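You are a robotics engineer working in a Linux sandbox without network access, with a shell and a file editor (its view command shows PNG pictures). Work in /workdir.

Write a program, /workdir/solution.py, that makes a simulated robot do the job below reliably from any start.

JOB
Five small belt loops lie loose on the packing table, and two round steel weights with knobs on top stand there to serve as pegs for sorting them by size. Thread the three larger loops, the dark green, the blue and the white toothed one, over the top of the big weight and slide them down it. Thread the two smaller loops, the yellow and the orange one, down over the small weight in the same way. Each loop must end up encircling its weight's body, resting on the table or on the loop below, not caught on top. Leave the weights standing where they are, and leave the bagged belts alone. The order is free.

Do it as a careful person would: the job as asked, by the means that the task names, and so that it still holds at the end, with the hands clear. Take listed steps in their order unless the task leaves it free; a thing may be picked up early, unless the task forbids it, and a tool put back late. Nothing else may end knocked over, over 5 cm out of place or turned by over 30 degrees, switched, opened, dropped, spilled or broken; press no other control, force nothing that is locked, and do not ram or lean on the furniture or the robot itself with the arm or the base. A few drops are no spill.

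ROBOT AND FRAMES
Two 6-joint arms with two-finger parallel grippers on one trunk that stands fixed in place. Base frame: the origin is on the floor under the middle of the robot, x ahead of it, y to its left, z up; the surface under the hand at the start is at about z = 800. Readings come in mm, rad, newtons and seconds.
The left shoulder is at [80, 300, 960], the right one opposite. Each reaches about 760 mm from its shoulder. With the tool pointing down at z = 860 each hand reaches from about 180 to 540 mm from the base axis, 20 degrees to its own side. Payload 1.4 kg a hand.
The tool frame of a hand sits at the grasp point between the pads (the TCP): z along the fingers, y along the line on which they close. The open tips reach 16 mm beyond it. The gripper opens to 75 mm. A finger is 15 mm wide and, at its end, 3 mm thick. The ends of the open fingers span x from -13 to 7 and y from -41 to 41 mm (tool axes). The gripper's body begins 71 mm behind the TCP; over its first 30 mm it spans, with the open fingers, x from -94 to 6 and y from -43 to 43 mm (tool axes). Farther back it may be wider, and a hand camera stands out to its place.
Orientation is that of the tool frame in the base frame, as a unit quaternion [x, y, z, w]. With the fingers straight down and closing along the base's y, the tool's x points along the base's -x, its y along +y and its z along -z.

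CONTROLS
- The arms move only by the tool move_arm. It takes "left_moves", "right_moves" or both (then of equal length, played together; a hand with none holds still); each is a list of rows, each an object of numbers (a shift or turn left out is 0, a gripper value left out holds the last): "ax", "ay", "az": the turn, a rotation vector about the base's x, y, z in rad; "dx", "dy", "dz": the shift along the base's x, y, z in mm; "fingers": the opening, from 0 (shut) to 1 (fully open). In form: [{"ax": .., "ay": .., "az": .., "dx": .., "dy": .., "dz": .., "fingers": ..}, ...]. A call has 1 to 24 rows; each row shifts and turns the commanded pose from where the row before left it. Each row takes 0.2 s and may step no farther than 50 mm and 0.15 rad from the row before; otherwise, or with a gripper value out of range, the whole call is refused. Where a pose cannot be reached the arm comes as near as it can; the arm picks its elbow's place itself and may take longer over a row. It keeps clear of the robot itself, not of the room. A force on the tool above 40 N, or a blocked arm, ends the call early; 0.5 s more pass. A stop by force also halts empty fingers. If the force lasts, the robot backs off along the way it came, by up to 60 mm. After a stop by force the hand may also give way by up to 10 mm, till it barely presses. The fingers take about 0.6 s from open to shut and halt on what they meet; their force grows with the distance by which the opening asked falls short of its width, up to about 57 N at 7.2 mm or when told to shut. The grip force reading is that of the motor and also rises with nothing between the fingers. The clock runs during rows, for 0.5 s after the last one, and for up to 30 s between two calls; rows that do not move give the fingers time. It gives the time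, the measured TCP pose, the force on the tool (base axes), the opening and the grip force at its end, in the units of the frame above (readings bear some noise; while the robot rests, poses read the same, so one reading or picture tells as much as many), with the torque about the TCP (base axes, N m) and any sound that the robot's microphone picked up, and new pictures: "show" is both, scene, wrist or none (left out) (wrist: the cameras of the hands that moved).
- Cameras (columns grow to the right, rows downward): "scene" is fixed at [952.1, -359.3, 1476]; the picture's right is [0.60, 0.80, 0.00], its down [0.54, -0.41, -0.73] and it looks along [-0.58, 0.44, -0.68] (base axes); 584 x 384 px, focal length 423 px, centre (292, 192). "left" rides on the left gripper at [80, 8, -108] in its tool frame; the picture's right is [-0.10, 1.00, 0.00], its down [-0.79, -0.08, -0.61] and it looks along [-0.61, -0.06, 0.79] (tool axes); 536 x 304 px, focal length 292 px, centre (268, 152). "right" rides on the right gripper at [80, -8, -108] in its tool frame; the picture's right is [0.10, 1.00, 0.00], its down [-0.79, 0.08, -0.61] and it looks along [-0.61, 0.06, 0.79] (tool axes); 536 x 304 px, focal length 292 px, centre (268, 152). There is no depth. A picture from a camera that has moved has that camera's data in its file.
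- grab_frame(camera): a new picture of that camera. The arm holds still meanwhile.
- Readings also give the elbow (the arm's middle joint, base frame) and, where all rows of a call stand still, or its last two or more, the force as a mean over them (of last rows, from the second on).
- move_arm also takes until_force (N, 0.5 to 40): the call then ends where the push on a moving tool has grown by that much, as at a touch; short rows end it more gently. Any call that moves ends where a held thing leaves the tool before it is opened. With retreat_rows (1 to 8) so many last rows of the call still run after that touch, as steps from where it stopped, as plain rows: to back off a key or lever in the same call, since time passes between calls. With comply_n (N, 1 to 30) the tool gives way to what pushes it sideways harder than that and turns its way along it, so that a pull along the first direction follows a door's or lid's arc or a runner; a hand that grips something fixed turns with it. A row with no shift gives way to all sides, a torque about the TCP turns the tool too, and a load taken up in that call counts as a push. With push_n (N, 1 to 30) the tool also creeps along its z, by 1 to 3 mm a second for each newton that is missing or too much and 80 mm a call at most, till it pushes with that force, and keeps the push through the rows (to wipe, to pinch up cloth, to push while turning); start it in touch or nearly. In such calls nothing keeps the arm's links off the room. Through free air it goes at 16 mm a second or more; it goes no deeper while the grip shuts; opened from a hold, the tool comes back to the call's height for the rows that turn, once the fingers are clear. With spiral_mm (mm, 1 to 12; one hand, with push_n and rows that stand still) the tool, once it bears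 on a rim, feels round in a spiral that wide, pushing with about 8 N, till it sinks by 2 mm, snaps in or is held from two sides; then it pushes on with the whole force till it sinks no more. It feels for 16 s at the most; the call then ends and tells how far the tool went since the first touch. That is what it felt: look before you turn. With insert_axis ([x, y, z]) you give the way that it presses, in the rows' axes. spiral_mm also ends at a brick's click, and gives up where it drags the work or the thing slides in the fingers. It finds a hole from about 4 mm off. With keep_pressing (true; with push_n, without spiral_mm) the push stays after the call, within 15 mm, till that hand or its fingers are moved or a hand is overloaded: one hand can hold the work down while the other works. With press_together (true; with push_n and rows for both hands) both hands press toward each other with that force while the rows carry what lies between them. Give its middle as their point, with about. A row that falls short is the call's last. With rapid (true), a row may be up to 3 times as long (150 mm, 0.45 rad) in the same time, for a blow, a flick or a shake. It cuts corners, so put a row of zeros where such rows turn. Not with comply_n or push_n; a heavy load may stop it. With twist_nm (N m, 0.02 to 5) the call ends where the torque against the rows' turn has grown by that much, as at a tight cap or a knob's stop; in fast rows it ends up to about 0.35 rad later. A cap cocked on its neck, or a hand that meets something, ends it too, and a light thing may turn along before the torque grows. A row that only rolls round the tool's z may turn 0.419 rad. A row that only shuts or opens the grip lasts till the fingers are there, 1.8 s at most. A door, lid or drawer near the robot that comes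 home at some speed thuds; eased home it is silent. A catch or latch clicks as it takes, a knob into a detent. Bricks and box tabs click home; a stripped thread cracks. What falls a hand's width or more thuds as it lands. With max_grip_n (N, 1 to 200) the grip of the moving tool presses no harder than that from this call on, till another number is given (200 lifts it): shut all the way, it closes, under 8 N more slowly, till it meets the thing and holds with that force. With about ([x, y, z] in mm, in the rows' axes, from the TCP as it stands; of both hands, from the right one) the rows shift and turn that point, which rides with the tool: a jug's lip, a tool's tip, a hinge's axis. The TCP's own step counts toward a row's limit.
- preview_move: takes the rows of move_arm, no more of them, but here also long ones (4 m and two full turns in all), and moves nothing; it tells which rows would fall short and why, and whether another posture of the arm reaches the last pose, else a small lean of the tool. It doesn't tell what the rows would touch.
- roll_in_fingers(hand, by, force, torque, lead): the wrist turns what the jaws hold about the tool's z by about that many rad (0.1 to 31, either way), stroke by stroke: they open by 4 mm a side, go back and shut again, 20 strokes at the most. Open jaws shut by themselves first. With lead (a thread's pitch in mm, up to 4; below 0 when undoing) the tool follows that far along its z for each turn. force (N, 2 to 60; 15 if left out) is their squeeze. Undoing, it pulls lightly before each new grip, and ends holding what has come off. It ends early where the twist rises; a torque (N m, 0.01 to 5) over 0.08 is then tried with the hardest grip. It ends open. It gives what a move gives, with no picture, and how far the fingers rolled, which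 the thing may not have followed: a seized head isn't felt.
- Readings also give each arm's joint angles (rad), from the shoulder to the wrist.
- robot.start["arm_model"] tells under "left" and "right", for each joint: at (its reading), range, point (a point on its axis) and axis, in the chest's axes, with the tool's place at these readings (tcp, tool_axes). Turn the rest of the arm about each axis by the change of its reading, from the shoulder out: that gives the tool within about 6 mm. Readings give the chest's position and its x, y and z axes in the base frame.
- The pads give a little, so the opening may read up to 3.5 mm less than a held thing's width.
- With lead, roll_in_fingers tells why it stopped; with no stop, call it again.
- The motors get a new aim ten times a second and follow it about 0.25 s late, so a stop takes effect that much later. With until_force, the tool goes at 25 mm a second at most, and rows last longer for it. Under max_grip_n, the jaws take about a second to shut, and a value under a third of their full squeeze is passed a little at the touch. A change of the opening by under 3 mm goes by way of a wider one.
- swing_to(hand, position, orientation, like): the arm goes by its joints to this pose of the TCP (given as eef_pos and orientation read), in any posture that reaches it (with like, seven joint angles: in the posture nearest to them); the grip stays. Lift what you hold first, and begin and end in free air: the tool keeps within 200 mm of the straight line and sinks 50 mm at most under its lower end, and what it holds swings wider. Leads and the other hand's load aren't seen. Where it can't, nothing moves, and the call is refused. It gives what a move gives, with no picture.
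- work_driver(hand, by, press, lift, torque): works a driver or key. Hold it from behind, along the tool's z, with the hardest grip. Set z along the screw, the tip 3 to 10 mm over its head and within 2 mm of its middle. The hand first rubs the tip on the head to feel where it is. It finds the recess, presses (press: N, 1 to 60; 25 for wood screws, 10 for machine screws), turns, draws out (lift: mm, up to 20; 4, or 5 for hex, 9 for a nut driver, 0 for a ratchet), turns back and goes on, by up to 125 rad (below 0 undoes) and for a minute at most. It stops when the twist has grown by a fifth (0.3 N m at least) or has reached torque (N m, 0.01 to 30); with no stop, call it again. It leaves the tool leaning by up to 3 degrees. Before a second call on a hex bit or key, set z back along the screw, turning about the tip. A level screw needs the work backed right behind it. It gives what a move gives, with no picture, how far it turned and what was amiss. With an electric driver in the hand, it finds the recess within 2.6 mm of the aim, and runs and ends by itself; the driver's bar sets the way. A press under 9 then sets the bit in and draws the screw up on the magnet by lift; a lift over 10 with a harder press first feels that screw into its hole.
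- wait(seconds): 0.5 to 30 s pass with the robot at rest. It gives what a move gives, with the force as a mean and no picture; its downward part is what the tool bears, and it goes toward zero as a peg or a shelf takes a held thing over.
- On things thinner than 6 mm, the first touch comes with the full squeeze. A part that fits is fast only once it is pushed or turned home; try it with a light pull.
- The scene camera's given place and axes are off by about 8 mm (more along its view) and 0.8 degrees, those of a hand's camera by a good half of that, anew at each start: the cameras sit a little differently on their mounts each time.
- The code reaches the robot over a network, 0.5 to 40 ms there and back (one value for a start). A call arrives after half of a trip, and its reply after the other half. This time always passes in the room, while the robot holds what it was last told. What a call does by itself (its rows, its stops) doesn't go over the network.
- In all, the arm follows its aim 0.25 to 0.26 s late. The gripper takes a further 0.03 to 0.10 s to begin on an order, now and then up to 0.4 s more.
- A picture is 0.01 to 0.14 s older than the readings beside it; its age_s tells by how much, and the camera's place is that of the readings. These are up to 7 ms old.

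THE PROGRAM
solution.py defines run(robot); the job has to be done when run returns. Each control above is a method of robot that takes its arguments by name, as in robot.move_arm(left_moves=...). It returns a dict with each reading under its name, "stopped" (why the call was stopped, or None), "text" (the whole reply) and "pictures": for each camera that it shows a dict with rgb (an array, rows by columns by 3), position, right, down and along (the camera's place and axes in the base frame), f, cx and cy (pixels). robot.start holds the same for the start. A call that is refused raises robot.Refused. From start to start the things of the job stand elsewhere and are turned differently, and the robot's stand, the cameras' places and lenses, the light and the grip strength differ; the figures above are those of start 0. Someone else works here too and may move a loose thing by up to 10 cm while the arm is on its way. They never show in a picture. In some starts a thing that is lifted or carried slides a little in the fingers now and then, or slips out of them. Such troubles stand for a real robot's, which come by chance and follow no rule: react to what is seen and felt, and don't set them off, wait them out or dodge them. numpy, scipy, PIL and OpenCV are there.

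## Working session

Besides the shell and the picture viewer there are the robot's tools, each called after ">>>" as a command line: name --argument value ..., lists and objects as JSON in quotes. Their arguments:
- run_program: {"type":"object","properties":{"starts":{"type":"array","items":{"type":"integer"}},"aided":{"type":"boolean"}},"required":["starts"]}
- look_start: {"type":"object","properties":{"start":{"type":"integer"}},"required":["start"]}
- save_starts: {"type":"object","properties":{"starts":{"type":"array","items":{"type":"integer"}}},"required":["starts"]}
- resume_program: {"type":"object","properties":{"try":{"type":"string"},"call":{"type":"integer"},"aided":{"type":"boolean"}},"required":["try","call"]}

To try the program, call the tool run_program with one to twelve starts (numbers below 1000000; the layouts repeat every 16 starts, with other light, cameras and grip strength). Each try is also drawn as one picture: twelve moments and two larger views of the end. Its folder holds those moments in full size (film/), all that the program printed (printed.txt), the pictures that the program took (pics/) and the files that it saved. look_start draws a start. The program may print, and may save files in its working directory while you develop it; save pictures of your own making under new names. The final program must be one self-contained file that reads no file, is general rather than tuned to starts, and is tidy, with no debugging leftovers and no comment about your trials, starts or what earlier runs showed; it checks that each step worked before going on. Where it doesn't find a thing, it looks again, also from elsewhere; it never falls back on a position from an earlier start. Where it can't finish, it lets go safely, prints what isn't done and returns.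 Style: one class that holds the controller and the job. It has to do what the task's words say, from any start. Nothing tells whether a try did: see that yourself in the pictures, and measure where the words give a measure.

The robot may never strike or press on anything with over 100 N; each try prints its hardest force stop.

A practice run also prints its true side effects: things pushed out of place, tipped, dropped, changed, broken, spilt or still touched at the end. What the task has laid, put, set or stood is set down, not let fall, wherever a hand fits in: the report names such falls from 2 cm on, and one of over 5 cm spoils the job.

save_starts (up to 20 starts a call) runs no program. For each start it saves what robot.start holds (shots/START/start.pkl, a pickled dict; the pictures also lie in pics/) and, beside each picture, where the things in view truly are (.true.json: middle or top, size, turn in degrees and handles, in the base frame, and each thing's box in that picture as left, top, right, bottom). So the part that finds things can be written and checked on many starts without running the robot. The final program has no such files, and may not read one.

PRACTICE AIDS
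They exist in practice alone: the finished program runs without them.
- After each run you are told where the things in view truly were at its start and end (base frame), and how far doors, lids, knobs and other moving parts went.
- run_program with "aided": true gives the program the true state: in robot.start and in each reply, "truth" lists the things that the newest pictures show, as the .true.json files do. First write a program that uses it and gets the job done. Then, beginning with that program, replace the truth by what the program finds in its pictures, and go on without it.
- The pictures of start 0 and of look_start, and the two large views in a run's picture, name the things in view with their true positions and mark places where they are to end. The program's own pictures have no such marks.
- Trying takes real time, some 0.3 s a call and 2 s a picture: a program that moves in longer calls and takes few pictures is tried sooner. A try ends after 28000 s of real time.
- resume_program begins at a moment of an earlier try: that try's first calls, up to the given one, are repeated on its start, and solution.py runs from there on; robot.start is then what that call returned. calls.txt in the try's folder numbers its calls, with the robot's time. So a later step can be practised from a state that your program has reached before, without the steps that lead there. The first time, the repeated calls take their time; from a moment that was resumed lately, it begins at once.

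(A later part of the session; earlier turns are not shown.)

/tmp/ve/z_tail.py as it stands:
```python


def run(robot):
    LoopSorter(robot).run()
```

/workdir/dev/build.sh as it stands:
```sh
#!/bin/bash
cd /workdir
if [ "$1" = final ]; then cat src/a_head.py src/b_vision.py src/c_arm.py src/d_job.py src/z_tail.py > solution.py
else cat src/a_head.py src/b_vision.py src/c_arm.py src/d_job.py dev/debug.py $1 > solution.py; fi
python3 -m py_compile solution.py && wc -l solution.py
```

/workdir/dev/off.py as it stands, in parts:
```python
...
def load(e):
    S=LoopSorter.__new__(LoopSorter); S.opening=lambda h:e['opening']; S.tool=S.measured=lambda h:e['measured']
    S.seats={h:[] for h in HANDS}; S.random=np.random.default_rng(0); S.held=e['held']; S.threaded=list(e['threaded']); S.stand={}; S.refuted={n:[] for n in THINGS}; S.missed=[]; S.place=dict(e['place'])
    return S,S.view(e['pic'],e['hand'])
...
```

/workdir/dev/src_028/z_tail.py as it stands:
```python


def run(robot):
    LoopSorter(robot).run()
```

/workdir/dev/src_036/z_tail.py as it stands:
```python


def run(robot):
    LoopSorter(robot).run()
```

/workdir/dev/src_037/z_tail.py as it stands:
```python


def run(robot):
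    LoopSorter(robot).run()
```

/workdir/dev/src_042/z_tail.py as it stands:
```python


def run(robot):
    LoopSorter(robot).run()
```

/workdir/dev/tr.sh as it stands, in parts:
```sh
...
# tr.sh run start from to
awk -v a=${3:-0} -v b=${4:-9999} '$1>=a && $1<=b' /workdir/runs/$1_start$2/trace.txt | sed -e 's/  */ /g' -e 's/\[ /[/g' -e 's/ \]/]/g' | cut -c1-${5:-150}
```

```bash
cd /workdir; for s in 183 187 188 186 191 194; do echo == $s; grep -n -E "STAGED|TRUTH|discover|SETBACK|CHOOSE" runs/043_start$s/trace.txt | sed -e 's/  */ /g' | cut -c1-170 | head -30; done
```

```text
== 183
5: 5 5.9 discover v3 None blue [ 435.6 -227.3 800. ] 0 [432.0, -205.0, 808.0] 0
6: 5 5.9 discover v3 None white [415.6 -92.2 800. ] 0 [412.0, -68.0, 808.0] 0
7: 5 5.9 discover v3 None orange False False [377.0, 322.0, 804.0] 0
8: 5 5.9 discover v3 None yellow [387.7 62.3 800. ] 0 [383.0, 90.0, 806.0] 0
9: 5 5.9 discover v3 None green False False [658.0, -166.0, 806.0] 0
10: 5 5.9 discover v3 None big [545.8 -62.8 800. ] 0 [545.0, -40.0, 833.0] 0
11: 5 5.9 discover v3 None small [467.1 83.5 800. ] 0 [466.0, 110.0, 819.0] 0
15: 7 34.3 discover v4 left orange False False [377.0, 322.0, 804.0] 0
18: 7 34.3 discover v4 left green False False [658.0, -166.0, 806.0] 0
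21: 9 38.1 discover v5 left orange False False [377.0, 322.0, 804.0] 0
23: 9 38.1 discover v5 left green False False [658.0, -166.0, 806.0] 0
27: 12 45.5 discover v6 right orange False False [377.0, 322.0, 804.0] 0
29: 12 45.5 discover v6 right green False False [658.0, -166.0, 806.0] 0
33: 14 58.6 discover v7 right orange False False [377.0, 322.0, 804.0] 0
36: 14 58.6 discover v7 right green [ 655.4 -197.6 800. ] 0 [658.0, -166.0, 806.0] 0
40: 17 65.9 discover v8 left orange [393.2 305.3 800. ] 0 [377.0, 322.0, 804.0] 0
44: 19 68.7 CHOOSE orange None left lean 0 nu 90 excess -41
64: 33 90.7 STAGED SLIP orange 23.037530688132588
65: 34 91.8 SETBACK the orange loop is no longer in the fingers
68: 37 96.3 TRUTH orange [397.0, 50.0, 900.0] -> [459.0, 96.0, 822.0] tilt 61
69: 37 96.3 discover v13 None orange False False [459.0, 96.0, 822.0] 61
73: 39 100.7 discover v14 right orange [466.2 74.3 821.1] 60 [459.0, 96.0, 822.0] 61
79: 42 109.9 SETBACK the orange loop or its goal is out of reach
85: 44 112.5 SETBACK the orange loop or its goal is out of reach
91: 46 115.3 SETBACK the orange loop or its goal is out of reach
97: 48 118.2 SETBACK the orange loop or its goal is out of reach
103: 50 120.9 SETBACK the orange loop or its goal is out of reach
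109: 52 123.6 SETBACK the orange loop or its goal is out of reach
115: 54 126.7 SETBACK the orange loop or its goal is out of reach
121: 56 129.6 SETBACK the orange loop or its goal is out of reach
== 187
5: 5 5.9 discover v3 None blue [ 382. -146.3 800. ] 0 [384.0, -155.0, 808.0] 0
6: 5 5.9 discover v3 None white [343.6 -28.2 800. ] 0 [343.0, -37.0, 808.0] 0
7: 5 5.9 discover v3 None orange [397.2 344.5 800. ] 0 [390.0, 338.0, 804.0] 0
8: 5 5.9 discover v3 None yellow [337.9 157.4 800. ] 0 [334.0, 149.0, 806.0] 0
9: 5 5.9 discover v3 None green [613.5 -90.2 800. ] 0 [614.0, -95.0, 806.0] 0
10: 5 5.9 discover v3 None big [470.1 73.1 800. ] 0 [467.0, 68.0, 833.0] 0
11: 5 5.9 discover v3 None small [475.1 259.4 800. ] 0 [470.0, 253.0, 819.0] 0
15: 7 14.1 CHOOSE orange None left lean 0 nu 80 excess -50
33: 20 34.2 STAGED SLIP orange 11.659999337184791
34: 21 35.4 SETBACK the orange loop is no longer in the fingers
37: 24 38.9 TRUTH orange [443.0, 190.0, 898.0] -> [465.0, 248.0, 825.0] tilt 50
38: 24 38.9 discover v8 None orange False False [465.0, 248.0, 825.0] 50
42: 26 42.6 discover v9 left orange [474.1 256. 822.2] 49 [465.0, 248.0, 825.0] 50
47: 28 48.8 SETBACK the orange loop or its goal is out of reach
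52: 30 52.2 SETBACK the orange loop or its goal is out of reach
57: 32 55.5 SETBACK the orange loop or its goal is out of reach
62: 34 58.7 SETBACK the orange loop or its goal is out of reach
67: 36 61.7 SETBACK the orange loop or its goal is out of reach
72: 38 65.2 SETBACK the orange loop or its goal is out of reach
77: 40 68.8 SETBACK the orange loop or its goal is out of reach
82: 42 72.2 SETBACK the orange loop or its goal is out of reach
87: 44 75.1 SETBACK the orange loop or its goal is out of reach
92: 47 82.2 CHOOSE green None right lean 30 nu 40 excess 31
111: 61 105.8 STAGED SLIP green 41.57404624476363
112: 62 107.0 SETBACK the green loop is no longer in the fingers
115: 65 111.9 TRUTH green [506.0, -50.0, 898.0] -> [479.0, -18.0, 806.0] tilt 180
116: 65 111.9 discover v23 None green [479.4 -11.7 800. ] 0 [479.0, -18.0, 806.0] 180
122: 67 119.0 CHOOSE green None left lean 12 nu 40 excess -17
== 188
5: 5 5.8 discover v3 None blue [ 464.2 -189.9 800. ] 0 [459.0, -182.0, 808.0] 0
6: 5 5.8 discover v3 None white [385.5 -41. 800. ] 0 [379.0, -34.0, 808.0] 0
7: 5 5.8 discover v3 None orange [479.5 224. 800. ] 0 [471.0, 231.0, 804.0] 0
8: 5 5.8 discover v3 None yellow [414.4 72.8 800. ] 0 [406.0, 80.0, 806.0] 0
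9: 5 5.8 discover v3 None green [ 607.8 -156.9 800. ] 0 [602.0, -149.0, 806.0] 0
10: 5 5.8 discover v3 None big [538.4 24.9 800. ] 0 [527.0, 33.0, 833.0] 0
11: 5 5.8 discover v3 None small [540.5 134.6 800. ] 0 [532.0, 142.0, 819.0] 0
16: 7 12.2 CHOOSE blue None right lean 30 nu 80 excess 8
36: 22 36.5 STAGED SLIP blue 31.32394676965467
37: 23 37.8 SETBACK the blue loop is no longer in the fingers
39: 25 41.5 TRUTH blue [428.0, 91.0, 895.0] -> [525.0, 30.0, 808.0] tilt 0
40: 25 41.5 discover v8 None blue [531.9 23. 800. ] 0 [525.0, 30.0, 808.0] 0
51: 29 49.5 CHOOSE yellow None left lean 12 nu 50 excess -18
70: 42 72.1 STAGED SLIP yellow 26.205495556531414
71: 43 73.2 SETBACK the yellow loop is no longer in the fingers
74: 46 78.1 TRUTH yellow [523.0, 233.0, 898.0] -> [551.0, 138.0, 824.0] tilt 51
75: 46 78.1 discover v14 None yellow [553. 135.7 800. ] 0 [551.0, 138.0, 824.0] 51
79: 48 83.1 discover v15 left yellow [558.1 132.2 818.7] 51 [551.0, 138.0, 824.0] 51
84: 50 88.9 SETBACK the yellow loop or its goal is out of reach
90: 52 91.7 SETBACK the yellow loop or its goal is out of reach
96: 54 94.5 SETBACK the yellow loop or its goal is out of reach
101: 56 97.3 SETBACK the yellow loop or its goal is out of reach
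106: 58 99.8 SETBACK the yellow loop or its goal is out of reach
111: 60 102.4 SETBACK the yellow loop or its goal is out of reach
117: 62 104.9 SETBACK the yellow loop or its goal is out of reach
123: 64 107.9 SETBACK the yellow loop or its goal is out of reach
129: 66 111.3 SETBACK the yellow loop or its goal is out of reach
== 186
5: 5 6.0 discover v3 None blue [ 501.2 -188.6 800. ] 0 [501.0, -193.0, 808.0] 0
6: 5 6.0 discover v3 None white [494.7 -67.6 800. ] 0 [490.0, -70.0, 808.0] 0
7: 5 6.0 discover v3 None orange [421.4 229.8 800. ] 0 [417.0, 225.0, 804.0] 0
8: 5 6.0 discover v3 None yellow [486.1 48.7 800. ] 0 [483.0, 44.0, 806.0] 0
9: 5 6.0 discover v3 None green [ 671.7 -151.1 800. ] 0 [670.0, -154.0, 806.0] 0
10: 5 6.0 discover v3 None big [585. -86.1 800. ] 0 [581.0, -89.0, 833.0] 0
11: 5 6.0 discover v3 None small [593.5 180.7 800. ] 0 [590.0, 176.0, 819.0] 0
16: 7 15.0 CHOOSE white None right lean 35 nu 60 excess -0
19: 10 21.6 TRUTH white [490.0, -70.0, 808.0] -> [427.0, -38.0, 808.0] tilt 0
21: 10 21.6 SETBACK the white loop is not under the hand
26: 13 26.9 discover v6 right white [431.9 -31.3 800. ] 0 [427.0, -38.0, 808.0] 0
31: 15 30.5 CHOOSE white None right lean 30 nu 50 excess -1
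52: 30 55.1 STAGED SLIP white 19.569616310945595
53: 31 56.3 SETBACK the white loop is no longer in the fingers
55: 33 59.8 TRUTH white [568.0, -231.0, 904.0] -> [581.0, -87.0, 808.0] tilt 0
56: 33 59.8 discover v11 None white [583.3 -84.5 800. ] 0 [581.0, -87.0, 808.0] 0
67: 38 72.4 CHOOSE orange None left lean 24 nu 80 excess -2
86: 52 93.6 STAGED SLIP orange 5.722607673454197
87: 53 94.5 SETBACK the orange loop is no longer in the fingers
90: 56 99.2 TRUTH orange [516.0, 98.0, 898.0] -> [581.0, 180.0, 822.0] tilt 60
91: 56 99.2 discover v17 None orange False False [581.0, 180.0, 822.0] 60
95: 58 103.5 discover v18 right orange [579.6 164.6 831. ] 60 [581.0, 180.0, 822.0] 60
102: 61 111.8 CHOOSE orange None left lean 24 nu 50 excess 78
117: 74 132.6 SETBACK the fingers did not close on the wall of the orange loop
120: 77 140.1 TRUTH small [590.0, 176.0, 819.0] -> [601.0, 174.0, 819.0] tilt 0
121: 77 140.1 TRUTH orange [581.0, 180.0, 822.0] -> [591.0, 177.0, 822.0] tilt 60
126: 77 140.1 CHOOSE orange None left lean 44 nu 30 excess 98
146: 95 183.5 SETBACK the fingers did not close on the wall of the orange loop
149: 99 192.5 TRUTH yellow [483.0, 44.0, 806.0] -> [506.0, 44.0, 806.0] tilt 0
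154: 99 192.5 CHOOSE orange None left lean 30 nu 0 excess 103
== 191
5: 5 5.8 discover v3 None blue [ 442. -151.4 800. ] 0 [439.0, -139.0, 808.0] 0
6: 5 5.8 discover v3 None white [450.8 -10.2 800. ] 0 [444.0, 7.0, 808.0] 0
7: 5 5.8 discover v3 None orange [419.8 219.9 800. ] 0 [415.0, 240.0, 804.0] 0
8: 5 5.8 discover v3 None yellow [393. 93.9 800. ] 0 [388.0, 111.0, 806.0] 0
9: 5 5.8 discover v3 None green [ 704.3 -154.7 800. ] 0 [702.0, -144.0, 806.0] 0
10: 5 5.8 discover v3 None big [577.8 21.8 800. ] 0 [574.0, 38.0, 833.0] 0
11: 5 5.8 discover v3 None small [493.3 204.8 800. ] 0 [490.0, 223.0, 819.0] 0
15: 7 12.4 CHOOSE white None left lean 30 nu 50 excess -0
34: 21 36.5 STAGED SLIP white 49.18834051292531
35: 22 37.5 SETBACK the white loop is no longer in the fingers
37: 24 41.5 TRUTH white [560.0, 164.0, 903.0] -> [596.0, 48.0, 843.0] tilt 61
38: 24 41.5 discover v8 None white False False [596.0, 48.0, 843.0] 61
41: 26 47.9 discover v9 left white False False [596.0, 48.0, 843.0] 61
45: 28 60.6 discover v10 left white [427.4 -59.9 800. ] 0 [596.0, 48.0, 843.0] 61
50: 31 75.5 discover v11 right white [ 446. -156.4 810. ] 45 [596.0, 48.0, 843.0] 61
54: 33 88.1 discover v12 right white [ 444.2 -158.5 816.3] 45 [596.0, 48.0, 843.0] 61
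59: 35 98.1 CHOOSE white None left lean 30 nu 10 excess 38
63: 38 106.6 discover v14 left white [ 438.5 -161.7 820.3] 80 [596.0, 48.0, 843.0] 61
71: 43 129.2 SETBACK the white loop is not under the hand
76: 48 142.9 discover v17 right white [ 442.6 -158.3 816.1] 53 [596.0, 48.0, 843.0] 61
81: 50 156.4 discover v18 right white [ 457.9 -138.2 810.1] 53 [596.0, 48.0, 843.0] 61
84: 52 164.8 discover v19 right white [ 460.1 -135.4 809.4] 57 [596.0, 48.0, 843.0] 61
85: 52 164.8 SETBACK the white loop is not where it was
87: 54 176.9 discover v20 None white False False [596.0, 48.0, 843.0] 61
90: 56 182.1 discover v21 left white [ 441.1 -131.7 822.5] 64 [596.0, 48.0, 843.0] 61
94: 59 199.6 discover v22 right white [ 457.7 -136.2 823.8] 58 [596.0, 48.0, 843.0] 61
99: 61 212.6 CHOOSE white None right lean 35 nu 50 excess 53
103: 64 221.6 SETBACK the white loop is not under the hand
107: 67 230.1 discover v25 right white [ 452.9 -129.6 830.9] 53 [596.0, 48.0, 843.0] 61
112: 69 249.4 CHOOSE white None right lean 24 nu 70 excess 47
== 194
5: 5 5.8 discover v3 None blue [ 403.7 -197.1 800. ] 0 [414.0, -203.0, 808.0] 0
6: 5 5.8 discover v3 None white [437.1 -60. 800. ] 0 [444.0, -66.0, 808.0] 0
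7: 5 5.8 discover v3 None orange [389.3 237.3 800. ] 0 [396.0, 230.0, 804.0] 0
8: 5 5.8 discover v3 None yellow [419.4 39.8 800. ] 0 [427.0, 34.0, 806.0] 0
9: 5 5.8 discover v3 None green [ 556.1 -142.8 800. ] 0 [566.0, -146.0, 806.0] 0
10: 5 5.8 discover v3 None big [560.6 -39.3 800. ] 0 [565.0, -44.0, 833.0] 0
11: 5 5.8 discover v3 None small [498. 168. 800.] 0 [504.0, 163.0, 819.0] 0
15: 7 13.6 CHOOSE white None right lean 30 nu 60 excess -1
34: 21 37.5 STAGED SLIP white 55.54257230820098
35: 22 38.6 SETBACK the white loop is no longer in the fingers
37: 24 41.7 TRUTH white [460.0, 24.0, 898.0] -> [595.0, -62.0, 838.0] tilt 62
38: 24 41.7 discover v8 None white False False [595.0, -62.0, 838.0] 62
42: 26 47.5 discover v9 right white False False [595.0, -62.0, 838.0] 62
47: 29 55.4 discover v10 left white False False [595.0, -62.0, 838.0] 62
50: 31 60.6 discover v11 left white False False [595.0, -62.0, 838.0] 62
54: 34 76.2 discover v12 right white [ 410.1 -203.2 819.3] 43 [595.0, -62.0, 838.0] 62
57: 36 88.4 discover v13 right white False False [595.0, -62.0, 838.0] 62
58: 37 88.4 discover v14 None white False False [595.0, -62.0, 838.0] 62
62: 39 102.1 discover v15 right white [ 411.8 -206.4 817.7] 44 [595.0, -62.0, 838.0] 62
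68: 41 109.9 CHOOSE white None right lean 30 nu 60 excess 43
72: 44 117.8 SETBACK the white loop is not under the hand
76: 47 125.4 discover v18 right white [ 410.7 -204.5 817.5] 45 [595.0, -62.0, 838.0] 62
81: 49 138.9 CHOOSE white None right lean 30 nu 40 excess 45
85: 52 147.0 SETBACK the white loop is not under the hand
89: 55 154.6 discover v21 right white [ 412.3 -206.4 812.5] 46 [595.0, -62.0, 838.0] 62
94: 57 168.3 CHOOSE white None right lean 30 nu 20 excess 47
98: 60 176.5 SETBACK the white loop is not under the hand
102: 63 184.2 discover v24 right white False False [595.0, -62.0, 838.0] 62
103: 64 184.2 discover v25 None white False False [595.0, -62.0, 838.0] 62
107: 66 199.6 discover v26 right white [ 408.8 -199.5 812.6] 49 [595.0, -62.0, 838.0] 62
```

```bash
cd /workdir; ls runs/043_start183 runs/043_start183/film; ls runs | cut -c1-3 | uniq -c | tr '\n' ' '; grep -l staged runs/*/printed.txt | cut -c6-8 | uniq -c
```

```text
runs/043_start183:
calls.txt
film
film.png
pics
printed.txt
solution.py
trace.txt
views.pkl

runs/043_start183/film:
00_0s.png
01_34s.png
02_58s.png
03_74s.png
04_88s.png
05_106s.png
06_120s.png
07_145s.png
08_162s.png
09_195s.png
10_217s.png
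11_240s.png
      1 002       1 003       1 004       1 005       1 006       1 007       1 008       1 009       1 010       1 011       1 012       1 013       1 014       1 015       1 016       1 017       4 018       1 019       2 020       2 021       1 022       6 023      12 024      12 025       8 026       7 027      12 028       4 029      12 030       1 032       1 033       1 034      12 035      12 036      12 037       1 038      12 039       1 040       1 041      12 042      12 043       7 027
     12 039
     12 043
```

```bash
cd /workdir; awk 'length>110 {print FILENAME": "FNR}' src/*.py; dev/build.sh final; cp -r src dev/src_044; python3 - <<'E'
import json,glob,collections
S=collections.defaultdict(set)
for f in glob.glob('shots/*/pics/*scene*.true.json'):
    d=json.load(open(f)); d=d if isinstance(d,list) else d.get('things',d)
    for t in d: S[t['name']].add(tuple(t['size']))
for k,v in S.items(): print(k,sorted(v)[:6])
E
```

```text
1125 solution.pyTraceback (most recent call last):
  File "<stdin>", line 5, in <module>
KeyError: 'size'
```

>>> run_program --starts '[300,301,302,303,304,305,306,307,308,309,310,311]'

```text
start 300: the program ran to its end; ended at 274 s after 175 calls; force stops 0; side effects: none; picture: runs/044_start300/film.png
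truly, at the start (base frame, mm): 60 mm flat belt middle [406.0, 80.0, 806.0], turned -41.0 degrees; check weight middle [532.0, 142.0, 819.0], turned 9.0 degrees; 54 mm flat belt middle [471.0, 231.0, 804.0], turned 46.0 degrees; 90 mm timing belt middle [379.0, -34.0, 808.0], turned -73.0 degrees; check weight middle [527.0, 33.0, 833.0], turned 150.0 degrees; 90 mm flat belt middle [459.0, -182.0, 808.0], turned 23.0 degrees; green belt middle [602.0, -149.0, 806.0], turned 97.0 degrees; packing list middle [740.0, 280.0, 800.0], its own corners [[686.0, 163.0, 800.0], [868.0, 268.0, 801.0], [794.0, 397.0, 800.0], [612.0, 292.0, 800.0]], 100% lying open; bag of belts middle [701.0, -562.0, 890.0], turned 93.0 degrees; roll of clear tape middle [640.0, 660.0, 830.0], turned 90.0 degrees
truly, at the end (base frame, mm): 60 mm flat belt middle [525.0, 140.0, 814.0], turned -38.0 degrees; check weight middle [532.0, 142.0, 819.0], turned 7.0 degrees; 54 mm flat belt middle [530.0, 145.0, 804.0], turned 63.0 degrees; 90 mm timing belt middle [528.0, 26.0, 824.0], turned -93.0 degrees; check weight middle [527.0, 33.0, 833.0], turned 150.0 degrees; 90 mm flat belt middle [528.0, 26.0, 808.0], turned 17.0 degrees; green belt middle [525.0, 34.0, 850.0], turned 109.0 degrees
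Setback: the green loop caught on the big weight.
Done: the blue loop lies round the body of the big weight.
Done: the white loop lies round the body of the big weight.
Done: the orange loop lies round the body of the small weight.
Done: the yellow loop lies round the body of the small weight.
Not done in full: the green loop lies round the neck of the big weight, on its shoulder. Its hole is narrower than the body.

start 301: the program ran to its end; ended at 248 s after 153 calls; force stops 0; side effects: none; picture: runs/044_start301/film.png
truly, at the start (base frame, mm): 60 mm flat belt middle [486.0, 117.0, 806.0], turned 104.0 degrees; check weight middle [572.0, 146.0, 819.0], turned 63.0 degrees; 54 mm flat belt middle [391.0, 205.0, 804.0], turned 33.0 degrees; 90 mm timing belt middle [431.0, -48.0, 808.0], turned 160.0 degrees; check weight middle [549.0, 15.0, 833.0], turned -64.0 degrees; 90 mm flat belt middle [450.0, -160.0, 808.0], turned 90.0 degrees; green belt middle [624.0, -162.0, 806.0], turned 27.0 degrees; bag of belts middle [751.0, -512.0, 890.0], turned 93.0 degrees
truly, at the end (base frame, mm): 60 mm flat belt middle [573.0, 143.0, 814.0], turned 92.0 degrees; check weight middle [574.0, 149.0, 819.0], turned 64.0 degrees; 54 mm flat belt middle [574.0, 146.0, 804.0], turned 30.0 degrees; 90 mm timing belt middle [549.0, 8.0, 824.0], turned 153.0 degrees; check weight middle [549.0, 15.0, 833.0], turned -64.0 degrees; 90 mm flat belt middle [549.0, 9.0, 808.0], turned 93.0 degrees; green belt middle [550.0, 14.0, 850.0], turned 73.0 degrees
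Done: the blue loop lies round the body of the big weight.
Done: the white loop lies round the body of the big weight.
Done: the orange loop lies round the body of the small weight.
Done: the yellow loop lies round the body of the small weight.
Not done in full: the green loop lies round the neck of the big weight, on its shoulder. Its hole is narrower than the body.

start 302: the program ran to its end; ended at 266 s after 166 calls; force stops 0; side effects: none; picture: runs/044_start302/film.png
truly, at the start (base frame, mm): 60 mm flat belt middle [489.0, 103.0, 806.0], turned 173.0 degrees; check weight middle [580.0, 147.0, 819.0], turned -154.0 degrees; 54 mm flat belt middle [405.0, 198.0, 804.0], turned -142.0 degrees; 90 mm timing belt middle [475.0, -24.0, 808.0], turned -29.0 degrees; check weight middle [597.0, 7.0, 833.0], turned 95.0 degrees; 90 mm flat belt middle [397.0, -179.0, 808.0], turned -74.0 degrees; green belt middle [620.0, -173.0, 806.0], turned 68.0 degrees; packing list middle [790.0, 280.0, 800.0], its own corners [[736.0, 163.0, 800.0], [918.0, 268.0, 801.0], [844.0, 397.0, 800.0], [662.0, 292.0, 800.0]], 100% lying open
truly, at the end (base frame, mm): 60 mm flat belt middle [581.0, 155.0, 814.0], turned 169.0 degrees; check weight middle [581.0, 149.0, 819.0], turned -154.0 degrees; 54 mm flat belt middle [580.0, 146.0, 804.0], turned -139.0 degrees; 90 mm timing belt middle [592.0, 11.0, 824.0], turned -20.0 degrees; check weight middle [597.0, 7.0, 833.0], turned 95.0 degrees; 90 mm flat belt middle [590.0, 11.0, 808.0], turned -81.0 degrees; green belt middle [599.0, 7.0, 850.0], turned 71.0 degrees
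Setback: the blue loop is not under the hand.
Done: the blue loop lies round the body of the big weight.
Done: the white loop lies round the body of the big weight.
Done: the orange loop lies round the body of the small weight.
Done: the yellow loop lies round the body of the small weight.
Not done in full: the green loop lies round the neck of the big weight, on its shoulder. Its hole is narrower than the body.

start 303: the program ran to its end; ended at 366 s after 224 calls; force stops 0; side effects: none; picture: runs/044_start303/film.png
truly, at the start (base frame, mm): 60 mm flat belt middle [388.0, 111.0, 806.0], turned -130.0 degrees; check weight middle [490.0, 223.0, 819.0], turned 2.0 degrees; 54 mm flat belt middle [415.0, 240.0, 804.0], turned 99.0 degrees; 90 mm timing belt middle [444.0, 7.0, 808.0], turned -166.0 degrees; check weight middle [574.0, 38.0, 833.0], turned 135.0 degrees; 90 mm flat belt middle [439.0, -139.0, 808.0], turned 169.0 degrees; green belt middle [702.0, -144.0, 806.0], turned 62.0 degrees; packing list middle [790.0, 330.0, 800.0], its own corners [[736.0, 213.0, 800.0], [918.0, 318.0, 801.0], [844.0, 447.0, 800.0], [662.0, 342.0, 800.0]], 100% lying open; bag of belts middle [751.0, -512.0, 890.0], turned 93.0 degrees
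truly, at the end (base frame, mm): 60 mm flat belt middle [491.0, 221.0, 814.0], turned -116.0 degrees; check weight middle [491.0, 228.0, 819.0], turned 3.0 degrees; 54 mm flat belt middle [491.0, 225.0, 804.0], turned 93.0 degrees; 90 mm timing belt middle [569.0, 35.0, 824.0], turned -171.0 degrees; check weight middle [574.0, 38.0, 833.0], turned 135.0 degrees; 90 mm flat belt middle [573.0, 32.0, 808.0], turned -159.0 degrees; green belt middle [573.0, 40.0, 850.0], turned 103.0 degrees
Setback: the blue loop is not under the hand.
Setback: the green loop caught on the big weight.
Setback: the green loop caught on the big weight.
Setback: the green loop caught on the big weight.
Done: the blue loop lies round the body of the big weight.
Done: the white loop lies round the body of the big weight.
Done: the orange loop lies round the body of the small weight.
Done: the yellow loop lies round the body of the small weight.
Not done in full: the green loop lies round the neck of the big weight, on its shoulder. Its hole is narrower than the body.

start 304: the program ran to its end; ended at 259 s after 161 calls; force stops 0; side effects: none; picture: runs/044_start304/film.png
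truly, at the start (base frame, mm): 60 mm flat belt middle [412.0, 70.0, 806.0], turned -34.0 degrees; check weight middle [592.0, 124.0, 819.0], turned -86.0 degrees; 54 mm flat belt middle [496.0, 207.0, 804.0], turned 77.0 degrees; 90 mm timing belt middle [438.0, -44.0, 808.0], turned 93.0 degrees; check weight middle [528.0, 51.0, 833.0], turned 10.0 degrees; 90 mm flat belt middle [429.0, -193.0, 808.0], turned -157.0 degrees; green belt middle [611.0, -147.0, 806.0], turned 49.0 degrees; packing list middle [790.0, 280.0, 800.0], its own corners [[736.0, 163.0, 800.0], [918.0, 268.0, 801.0], [844.0, 397.0, 800.0], [662.0, 292.0, 800.0]], 100% lying open
truly, at the end (base frame, mm): 60 mm flat belt middle [592.0, 122.0, 814.0], turned 0.0 degrees; check weight middle [590.0, 118.0, 819.0], turned -86.0 degrees; 54 mm flat belt middle [592.0, 122.0, 804.0], turned 63.0 degrees; 90 mm timing belt middle [524.0, 57.0, 824.0], turned 119.0 degrees; check weight middle [528.0, 51.0, 833.0], turned 10.0 degrees; 90 mm flat belt middle [521.0, 51.0, 808.0], turned -132.0 degrees; green belt middle [527.0, 47.0, 850.0], turned 92.0 degrees
Done: the blue loop lies round the body of the big weight.
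Done: the white loop lies round the body of the big weight.
Done: the orange loop lies round the body of the small weight.
Done: the yellow loop lies round the body of the small weight.
Not done in full: the green loop lies round the neck of the big weight, on its shoulder. Its hole is narrower than the body.

start 305: the program ran to its end; ended at 291 s after 179 calls; force stops 0; side effects: none; picture: runs/044_start305/film.png
truly, at the start (base frame, mm): 60 mm flat belt middle [421.0, 39.0, 806.0], turned -113.0 degrees; check weight middle [570.0, 154.0, 819.0], turned 45.0 degrees; 54 mm flat belt middle [417.0, 187.0, 804.0], turned -151.0 degrees; 90 mm timing belt middle [481.0, -84.0, 808.0], turned 81.0 degrees; check weight middle [575.0, 0.0, 833.0], turned -15.0 degrees; 90 mm flat belt middle [454.0, -203.0, 808.0], turned 110.0 degrees; green belt middle [699.0, -123.0, 806.0], turned 17.0 degrees; packing list middle [790.0, 280.0, 800.0], its own corners [[736.0, 163.0, 800.0], [918.0, 268.0, 801.0], [844.0, 397.0, 800.0], [662.0, 292.0, 800.0]], 100% lying open
truly, at the end (base frame, mm): 60 mm flat belt middle [568.0, 154.0, 814.0], turned -111.0 degrees; check weight middle [572.0, 157.0, 819.0], turned 45.0 degrees; 54 mm flat belt middle [571.0, 153.0, 804.0], turned -150.0 degrees; 90 mm timing belt middle [576.0, -4.0, 824.0], turned 82.0 degrees; check weight middle [575.0, 0.0, 833.0], turned -15.0 degrees; 90 mm flat belt middle [573.0, -7.0, 808.0], turned 131.0 degrees; green belt middle [576.0, -2.0, 850.0], turned -40.0 degrees
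Setback: the blue loop is not under the hand.
Done: the blue loop lies round the body of the big weight.
Done: the white loop lies round the body of the big weight.
Done: the orange loop lies round the body of the small weight.
Done: the yellow loop lies round the body of the small weight.
Not done in full: the green loop lies round the neck of the big weight, on its shoulder. Its hole is narrower than the body.

start 306: the program ran to its end; ended at 264 s after 168 calls; force stops 0; side effects: none; picture: runs/044_start306/film.png
truly, at the start (base frame, mm): 60 mm flat belt middle [427.0, 34.0, 806.0], turned 92.0 degrees; check weight middle [504.0, 163.0, 819.0], turned -102.0 degrees; 54 mm flat belt middle [396.0, 230.0, 804.0], turned -111.0 degrees; 90 mm timing belt middle [444.0, -66.0, 808.0], turned 154.0 degrees; check weight middle [565.0, -44.0, 833.0], turned -178.0 degrees; 90 mm flat belt middle [414.0, -203.0, 808.0], turned -35.0 degrees; green belt middle [566.0, -146.0, 806.0], turned 33.0 degrees; packing list middle [790.0, 280.0, 800.0], its own corners [[736.0, 163.0, 800.0], [918.0, 268.0, 801.0], [844.0, 397.0, 800.0], [662.0, 292.0, 800.0]], 100% lying open
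truly, at the end (base frame, mm): 60 mm flat belt middle [500.0, 162.0, 814.0], turned 90.0 degrees; check weight middle [503.0, 166.0, 819.0], turned -104.0 degrees; 54 mm flat belt middle [501.0, 163.0, 804.0], turned -147.0 degrees; 90 mm timing belt middle [566.0, -50.0, 824.0], turned 140.0 degrees; check weight middle [565.0, -44.0, 833.0], turned -178.0 degrees; 90 mm flat belt middle [567.0, -50.0, 808.0], turned -41.0 degrees; green belt middle [567.0, -45.0, 850.0], turned 59.0 degrees
Done: the blue loop lies round the body of the big weight.
Done: the white loop lies round the body of the big weight.
Done: the orange loop lies round the body of the small weight.
Done: the yellow loop lies round the body of the small weight.
Not done in full: the green loop lies round the neck of the big weight, on its shoulder. Its hole is narrower than the body.

start 307: the program ran to its end; ended at 254 s after 161 calls; force stops 0; side effects: none; picture: runs/044_start307/film.png
truly, at the start (base frame, mm): 60 mm flat belt middle [376.0, 67.0, 806.0], turned 85.0 degrees; check weight middle [487.0, 179.0, 819.0], turned -52.0 degrees; 54 mm flat belt middle [354.0, 241.0, 804.0], turned -20.0 degrees; 90 mm timing belt middle [408.0, -72.0, 808.0], turned -27.0 degrees; check weight middle [544.0, -75.0, 833.0], turned 95.0 degrees; 90 mm flat belt middle [432.0, -201.0, 808.0], turned -35.0 degrees; green belt middle [594.0, -248.0, 806.0], turned -85.0 degrees; packing list middle [740.0, 280.0, 800.0], its own corners [[686.0, 163.0, 800.0], [868.0, 268.0, 801.0], [794.0, 397.0, 800.0], [612.0, 292.0, 800.0]], 100% lying open; bag of belts middle [701.0, -562.0, 890.0], turned 93.0 degrees
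truly, at the end (base frame, mm): 60 mm flat belt middle [482.0, 170.0, 814.0], turned 91.0 degrees; check weight middle [486.0, 175.0, 819.0], turned -53.0 degrees; 54 mm flat belt middle [486.0, 178.0, 804.0], turned -22.0 degrees; 90 mm timing belt middle [544.0, -81.0, 824.0], turned -52.0 degrees; check weight middle [544.0, -75.0, 833.0], turned 95.0 degrees; 90 mm flat belt middle [543.0, -83.0, 808.0], turned -42.0 degrees; green belt middle [543.0, -76.0, 850.0], turned -53.0 degrees
Setback: the orange loop is not under the hand.
Done: the blue loop lies round the body of the big weight.
Done: the white loop lies round the body of the big weight.
Done: the orange loop lies round the body of the small weight.
Done: the yellow loop lies round the body of the small weight.
Not done in full: the green loop lies round the neck of the big weight, on its shoulder. Its hole is narrower than the body.

start 308: the program ran to its end; ended at 270 s after 172 calls; force stops 0; side effects: none; picture: runs/044_start308/film.png
truly, at the start (base frame, mm): 60 mm flat belt middle [391.0, 122.0, 806.0], turned -33.0 degrees; check weight middle [575.0, 204.0, 819.0], turned -29.0 degrees; 54 mm flat belt middle [449.0, 365.0, 804.0], turned -152.0 degrees; 90 mm timing belt middle [422.0, 14.0, 808.0], turned -71.0 degrees; check weight middle [553.0, 99.0, 833.0], turned 131.0 degrees; 90 mm flat belt middle [418.0, -128.0, 808.0], turned -91.0 degrees; green belt middle [624.0, -116.0, 806.0], turned -7.0 degrees; packing list middle [790.0, 330.0, 800.0], its own corners [[736.0, 213.0, 800.0], [918.0, 318.0, 801.0], [844.0, 447.0, 800.0], [662.0, 342.0, 800.0]], 100% lying open; bag of belts middle [751.0, -512.0, 890.0], turned 93.0 degrees
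truly, at the end (base frame, mm): 60 mm flat belt middle [575.0, 206.0, 814.0], turned -8.0 degrees; check weight middle [576.0, 201.0, 819.0], turned -29.0 degrees; 54 mm flat belt middle [577.0, 204.0, 804.0], turned -145.0 degrees; 90 mm timing belt middle [550.0, 106.0, 824.0], turned -58.0 degrees; check weight middle [553.0, 99.0, 833.0], turned 131.0 degrees; 90 mm flat belt middle [555.0, 105.0, 808.0], turned -69.0 degrees; green belt middle [549.0, 100.0, 850.0], turned -7.0 degrees
Setback: the green loop is not under the hand.
Done: the blue loop lies round the body of the big weight.
Done: the white loop lies round the body of the big weight.
Done: the orange loop lies round the body of the small weight.
Done: the yellow loop lies round the body of the small weight.
Not done in full: the green loop lies round the neck of the big weight, on its shoulder. Its hole is narrower than the body.

start 309: the program ran to its end; ended at 263 s after 165 calls; force stops 0; side effects: none; picture: runs/044_start309/film.png
truly, at the start (base frame, mm): 60 mm flat belt middle [463.0, 91.0, 806.0], turned 177.0 degrees; check weight middle [564.0, 226.0, 819.0], turned -21.0 degrees; 54 mm flat belt middle [498.0, 348.0, 804.0], turned -107.0 degrees; 90 mm timing belt middle [446.0, -28.0, 808.0], turned 41.0 degrees; check weight middle [567.0, 16.0, 833.0], turned -90.0 degrees; 90 mm flat belt middle [470.0, -159.0, 808.0], turned 30.0 degrees; green belt middle [630.0, -181.0, 806.0], turned -83.0 degrees
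truly, at the end (base frame, mm): 60 mm flat belt middle [565.0, 227.0, 814.0], turned -171.0 degrees; check weight middle [565.0, 222.0, 819.0], turned -20.0 degrees; 54 mm flat belt middle [564.0, 225.0, 804.0], turned -112.0 degrees; 90 mm timing belt middle [561.0, 16.0, 824.0], turned 48.0 degrees; check weight middle [567.0, 16.0, 833.0], turned -90.0 degrees; 90 mm flat belt middle [559.0, 18.0, 808.0], turned 48.0 degrees; green belt middle [567.0, 18.0, 850.0], turned -71.0 degrees
Setback: the blue loop is not under the hand.
Done: the blue loop lies round the body of the big weight.
Done: the white loop lies round the body of the big weight.
Done: the orange loop lies round the body of the small weight.
Done: the yellow loop lies round the body of the small weight.
Not done in full: the green loop lies round the neck of the big weight, on its shoulder. Its hole is narrower than the body.

start 310: the program ran to its end; ended at 246 s after 159 calls; force stops 0; side effects: none; picture: runs/044_start310/film.png
truly, at the start (base frame, mm): 60 mm flat belt middle [447.0, 7.0, 806.0], turned -78.0 degrees; check weight middle [631.0, 130.0, 819.0], turned 3.0 degrees; 54 mm flat belt middle [465.0, 171.0, 804.0], turned 45.0 degrees; 90 mm timing belt middle [466.0, -126.0, 808.0], turned 8.0 degrees; check weight middle [609.0, -88.0, 833.0], turned 73.0 degrees; 90 mm flat belt middle [425.0, -241.0, 808.0], turned 71.0 degrees; green belt middle [617.0, -242.0, 806.0], turned 80.0 degrees
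truly, at the end (base frame, mm): 60 mm flat belt middle [631.0, 132.0, 814.0], turned -69.0 degrees; check weight middle [631.0, 127.0, 819.0], turned 2.0 degrees; 54 mm flat belt middle [632.0, 129.0, 804.0], turned 53.0 degrees; 90 mm timing belt middle [603.0, -85.0, 824.0], turned 19.0 degrees; check weight middle [609.0, -88.0, 833.0], turned 73.0 degrees; 90 mm flat belt middle [601.0, -85.0, 808.0], turned 104.0 degrees; green belt middle [609.0, -84.0, 850.0], turned 99.0 degrees
Done: the blue loop lies round the body of the big weight.
Done: the white loop lies round the body of the big weight.
Done: the orange loop lies round the body of the small weight.
Done: the yellow loop lies round the body of the small weight.
Not done in full: the green loop lies round the neck of the big weight, on its shoulder. Its hole is narrower than the body.

start 311: the program ran to its end; ended at 238 s after 151 calls; force stops 0; side effects: none; picture: runs/044_start311/film.png
truly, at the start (base frame, mm): 60 mm flat belt middle [383.0, 90.0, 806.0], turned -113.0 degrees; check weight middle [466.0, 110.0, 819.0], turned 90.0 degrees; 54 mm flat belt middle [377.0, 322.0, 804.0], turned -71.0 degrees; 90 mm timing belt middle [412.0, -68.0, 808.0], turned 127.0 degrees; check weight middle [545.0, -40.0, 833.0], turned 98.0 degrees; 90 mm flat belt middle [432.0, -205.0, 808.0], turned 87.0 degrees; green belt middle [658.0, -166.0, 806.0], turned -148.0 degrees; packing list middle [740.0, 280.0, 800.0], its own corners [[686.0, 163.0, 800.0], [868.0, 268.0, 801.0], [794.0, 397.0, 800.0], [612.0, 292.0, 800.0]], 100% lying open; bag of belts middle [701.0, -562.0, 890.0], turned 93.0 degrees; roll of clear tape middle [640.0, 660.0, 830.0], turned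 90.0 degrees
truly, at the end (base frame, mm): 60 mm flat belt middle [463.0, 104.0, 814.0], turned -111.0 degrees; check weight middle [467.0, 108.0, 819.0], turned 90.0 degrees; 54 mm flat belt middle [468.0, 108.0, 804.0], turned -47.0 degrees; 90 mm timing belt middle [545.0, -44.0, 824.0], turned 104.0 degrees; check weight middle [545.0, -40.0, 833.0], turned 99.0 degrees; 90 mm flat belt middle [543.0, -47.0, 808.0], turned 84.0 degrees; green belt middle [545.0, -40.0, 850.0], turned -96.0 degrees; roll of clear tape middle [640.0, 660.0, 830.0], turned 90.0 degrees
Done: the blue loop lies round the body of the big weight.
Done: the white loop lies round the body of the big weight.
Done: the orange loop lies round the body of the small weight.
Done: the yellow loop lies round the body of the small weight.
Not done in full: the green loop lies round the neck of the big weight, on its shoulder. Its hole is narrower than the body.
```

View /workdir/runs/044_start303/film.png

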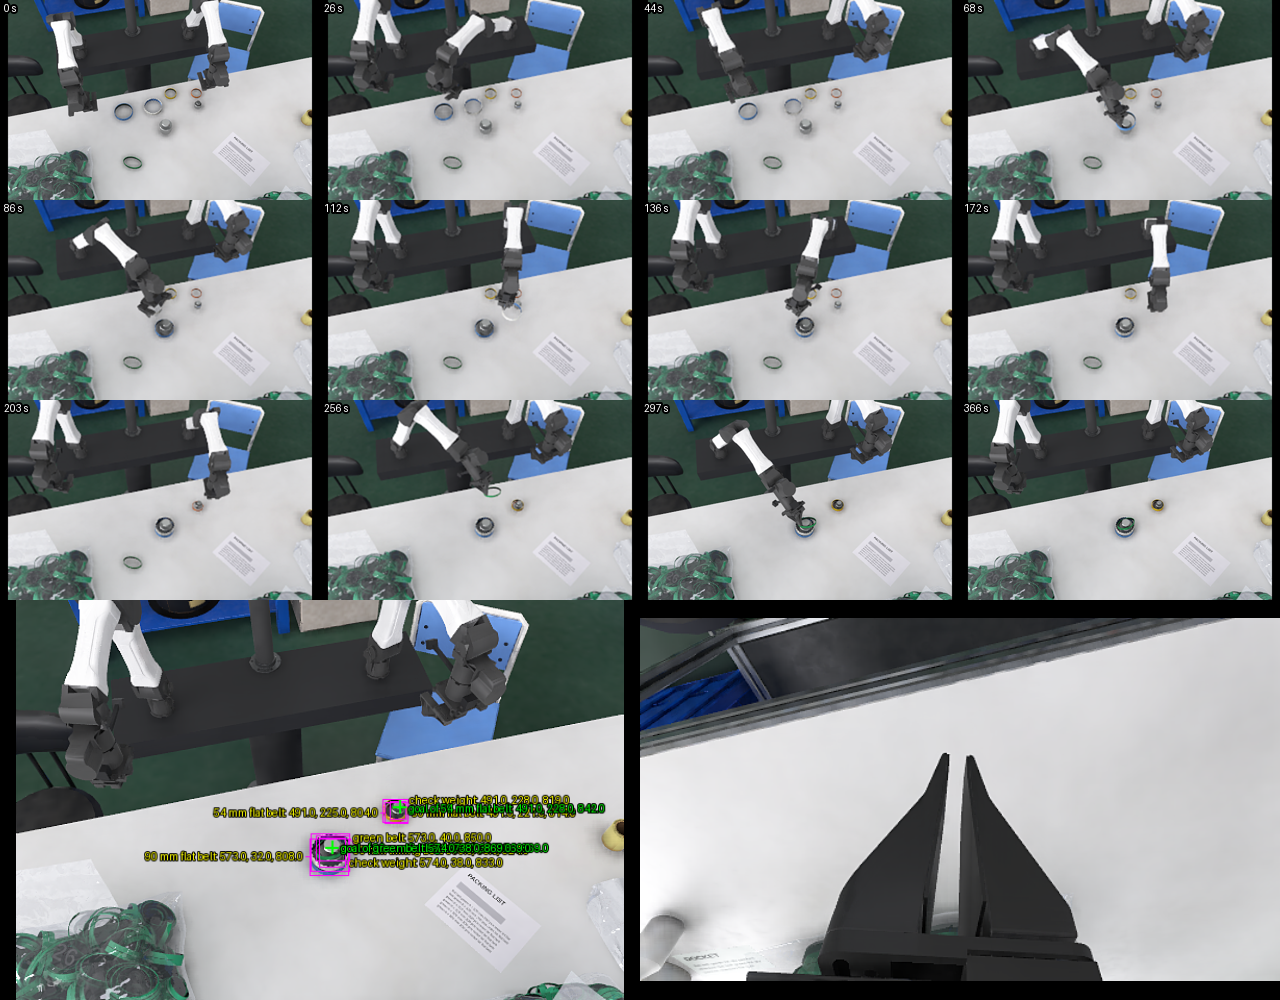

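View /workdir/start0/pics/000_scene.png

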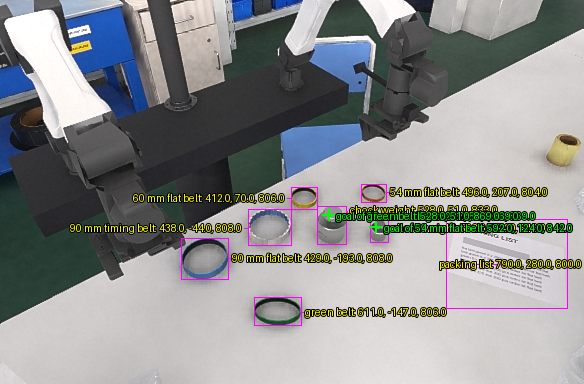

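```bash
cd /workdir; cp solution.py dev/solution_044.py; f=$(ls shots/*/pics/*scene*.true.json | head -1); python3 -c "
import json,sys
d=json.load(open('$f'))
d=d if isinstance(d,list) else d
print(json.dumps(d)[:2500])"
```

```text
{"time_s": 0.0, "things": [{"name": "60 mm flat belt", "centre": [412.0, 70.0, 806.0], "size": [60.0, 52.0, 12.0], "yaw": -34.0, "tilt": 0, "foot_top_z": [800.0, 812.0], "box": [291, 187, 317, 209]}, {"name": "check weight", "centre": [592.0, 124.0, 819.0], "size": [34.0, 33.0, 39.0], "yaw": -86.0, "tilt": 0, "foot_top_z": [800.0, 839.0], "box": [370, 220, 388, 242]}, {"name": "54 mm flat belt", "centre": [496.0, 207.0, 804.0], "size": [54.0, 47.0, 8.0], "yaw": 77.0, "tilt": 0, "foot_top_z": [800.0, 808.0], "box": [361, 184, 386, 202]}, {"name": "90 mm timing belt", "centre": [438.0, -44.0, 808.0], "size": [90.0, 78.0, 16.0], "yaw": 93.0, "tilt": 0, "foot_top_z": [800.0, 816.0], "box": [248, 209, 291, 245]}, {"name": "check weight", "centre": [528.0, 51.0, 833.0], "size": [59.0, 57.0, 66.0], "yaw": 10.0, "tilt": 0, "foot_top_z": [800.0, 866.0], "box": [317, 206, 346, 244]}, {"name": "90 mm flat belt", "centre": [429.0, -193.0, 808.0], "size": [90.0, 78.0, 16.0], "yaw": -157.0, "tilt": 0, "foot_top_z": [800.0, 816.0], "box": [181, 238, 228, 279]}, {"name": "green belt", "centre": [611.0, -147.0, 806.0], "size": [83.0, 49.0, 13.0], "yaw": 49.0, "tilt": 0, "foot_top_z": [800.0, 813.0], "box": [254, 297, 301, 325]}, {"name": "packing list", "centre": [790.0, 280.0, 800.0], "corners": [[662.0, 292.0, 800.0], [736.0, 163.0, 800.0], [918.0, 268.0, 801.0], [844.0, 397.0, 800.0]], "top_z": 801.0, "own_corners": [[736.0, 163.0, 800.0], [918.0, 268.0, 801.0], [844.0, 397.0, 800.0], [662.0, 292.0, 800.0]], "lies_open": 1.0, "box": [446, 219, 567, 308]}]}
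```

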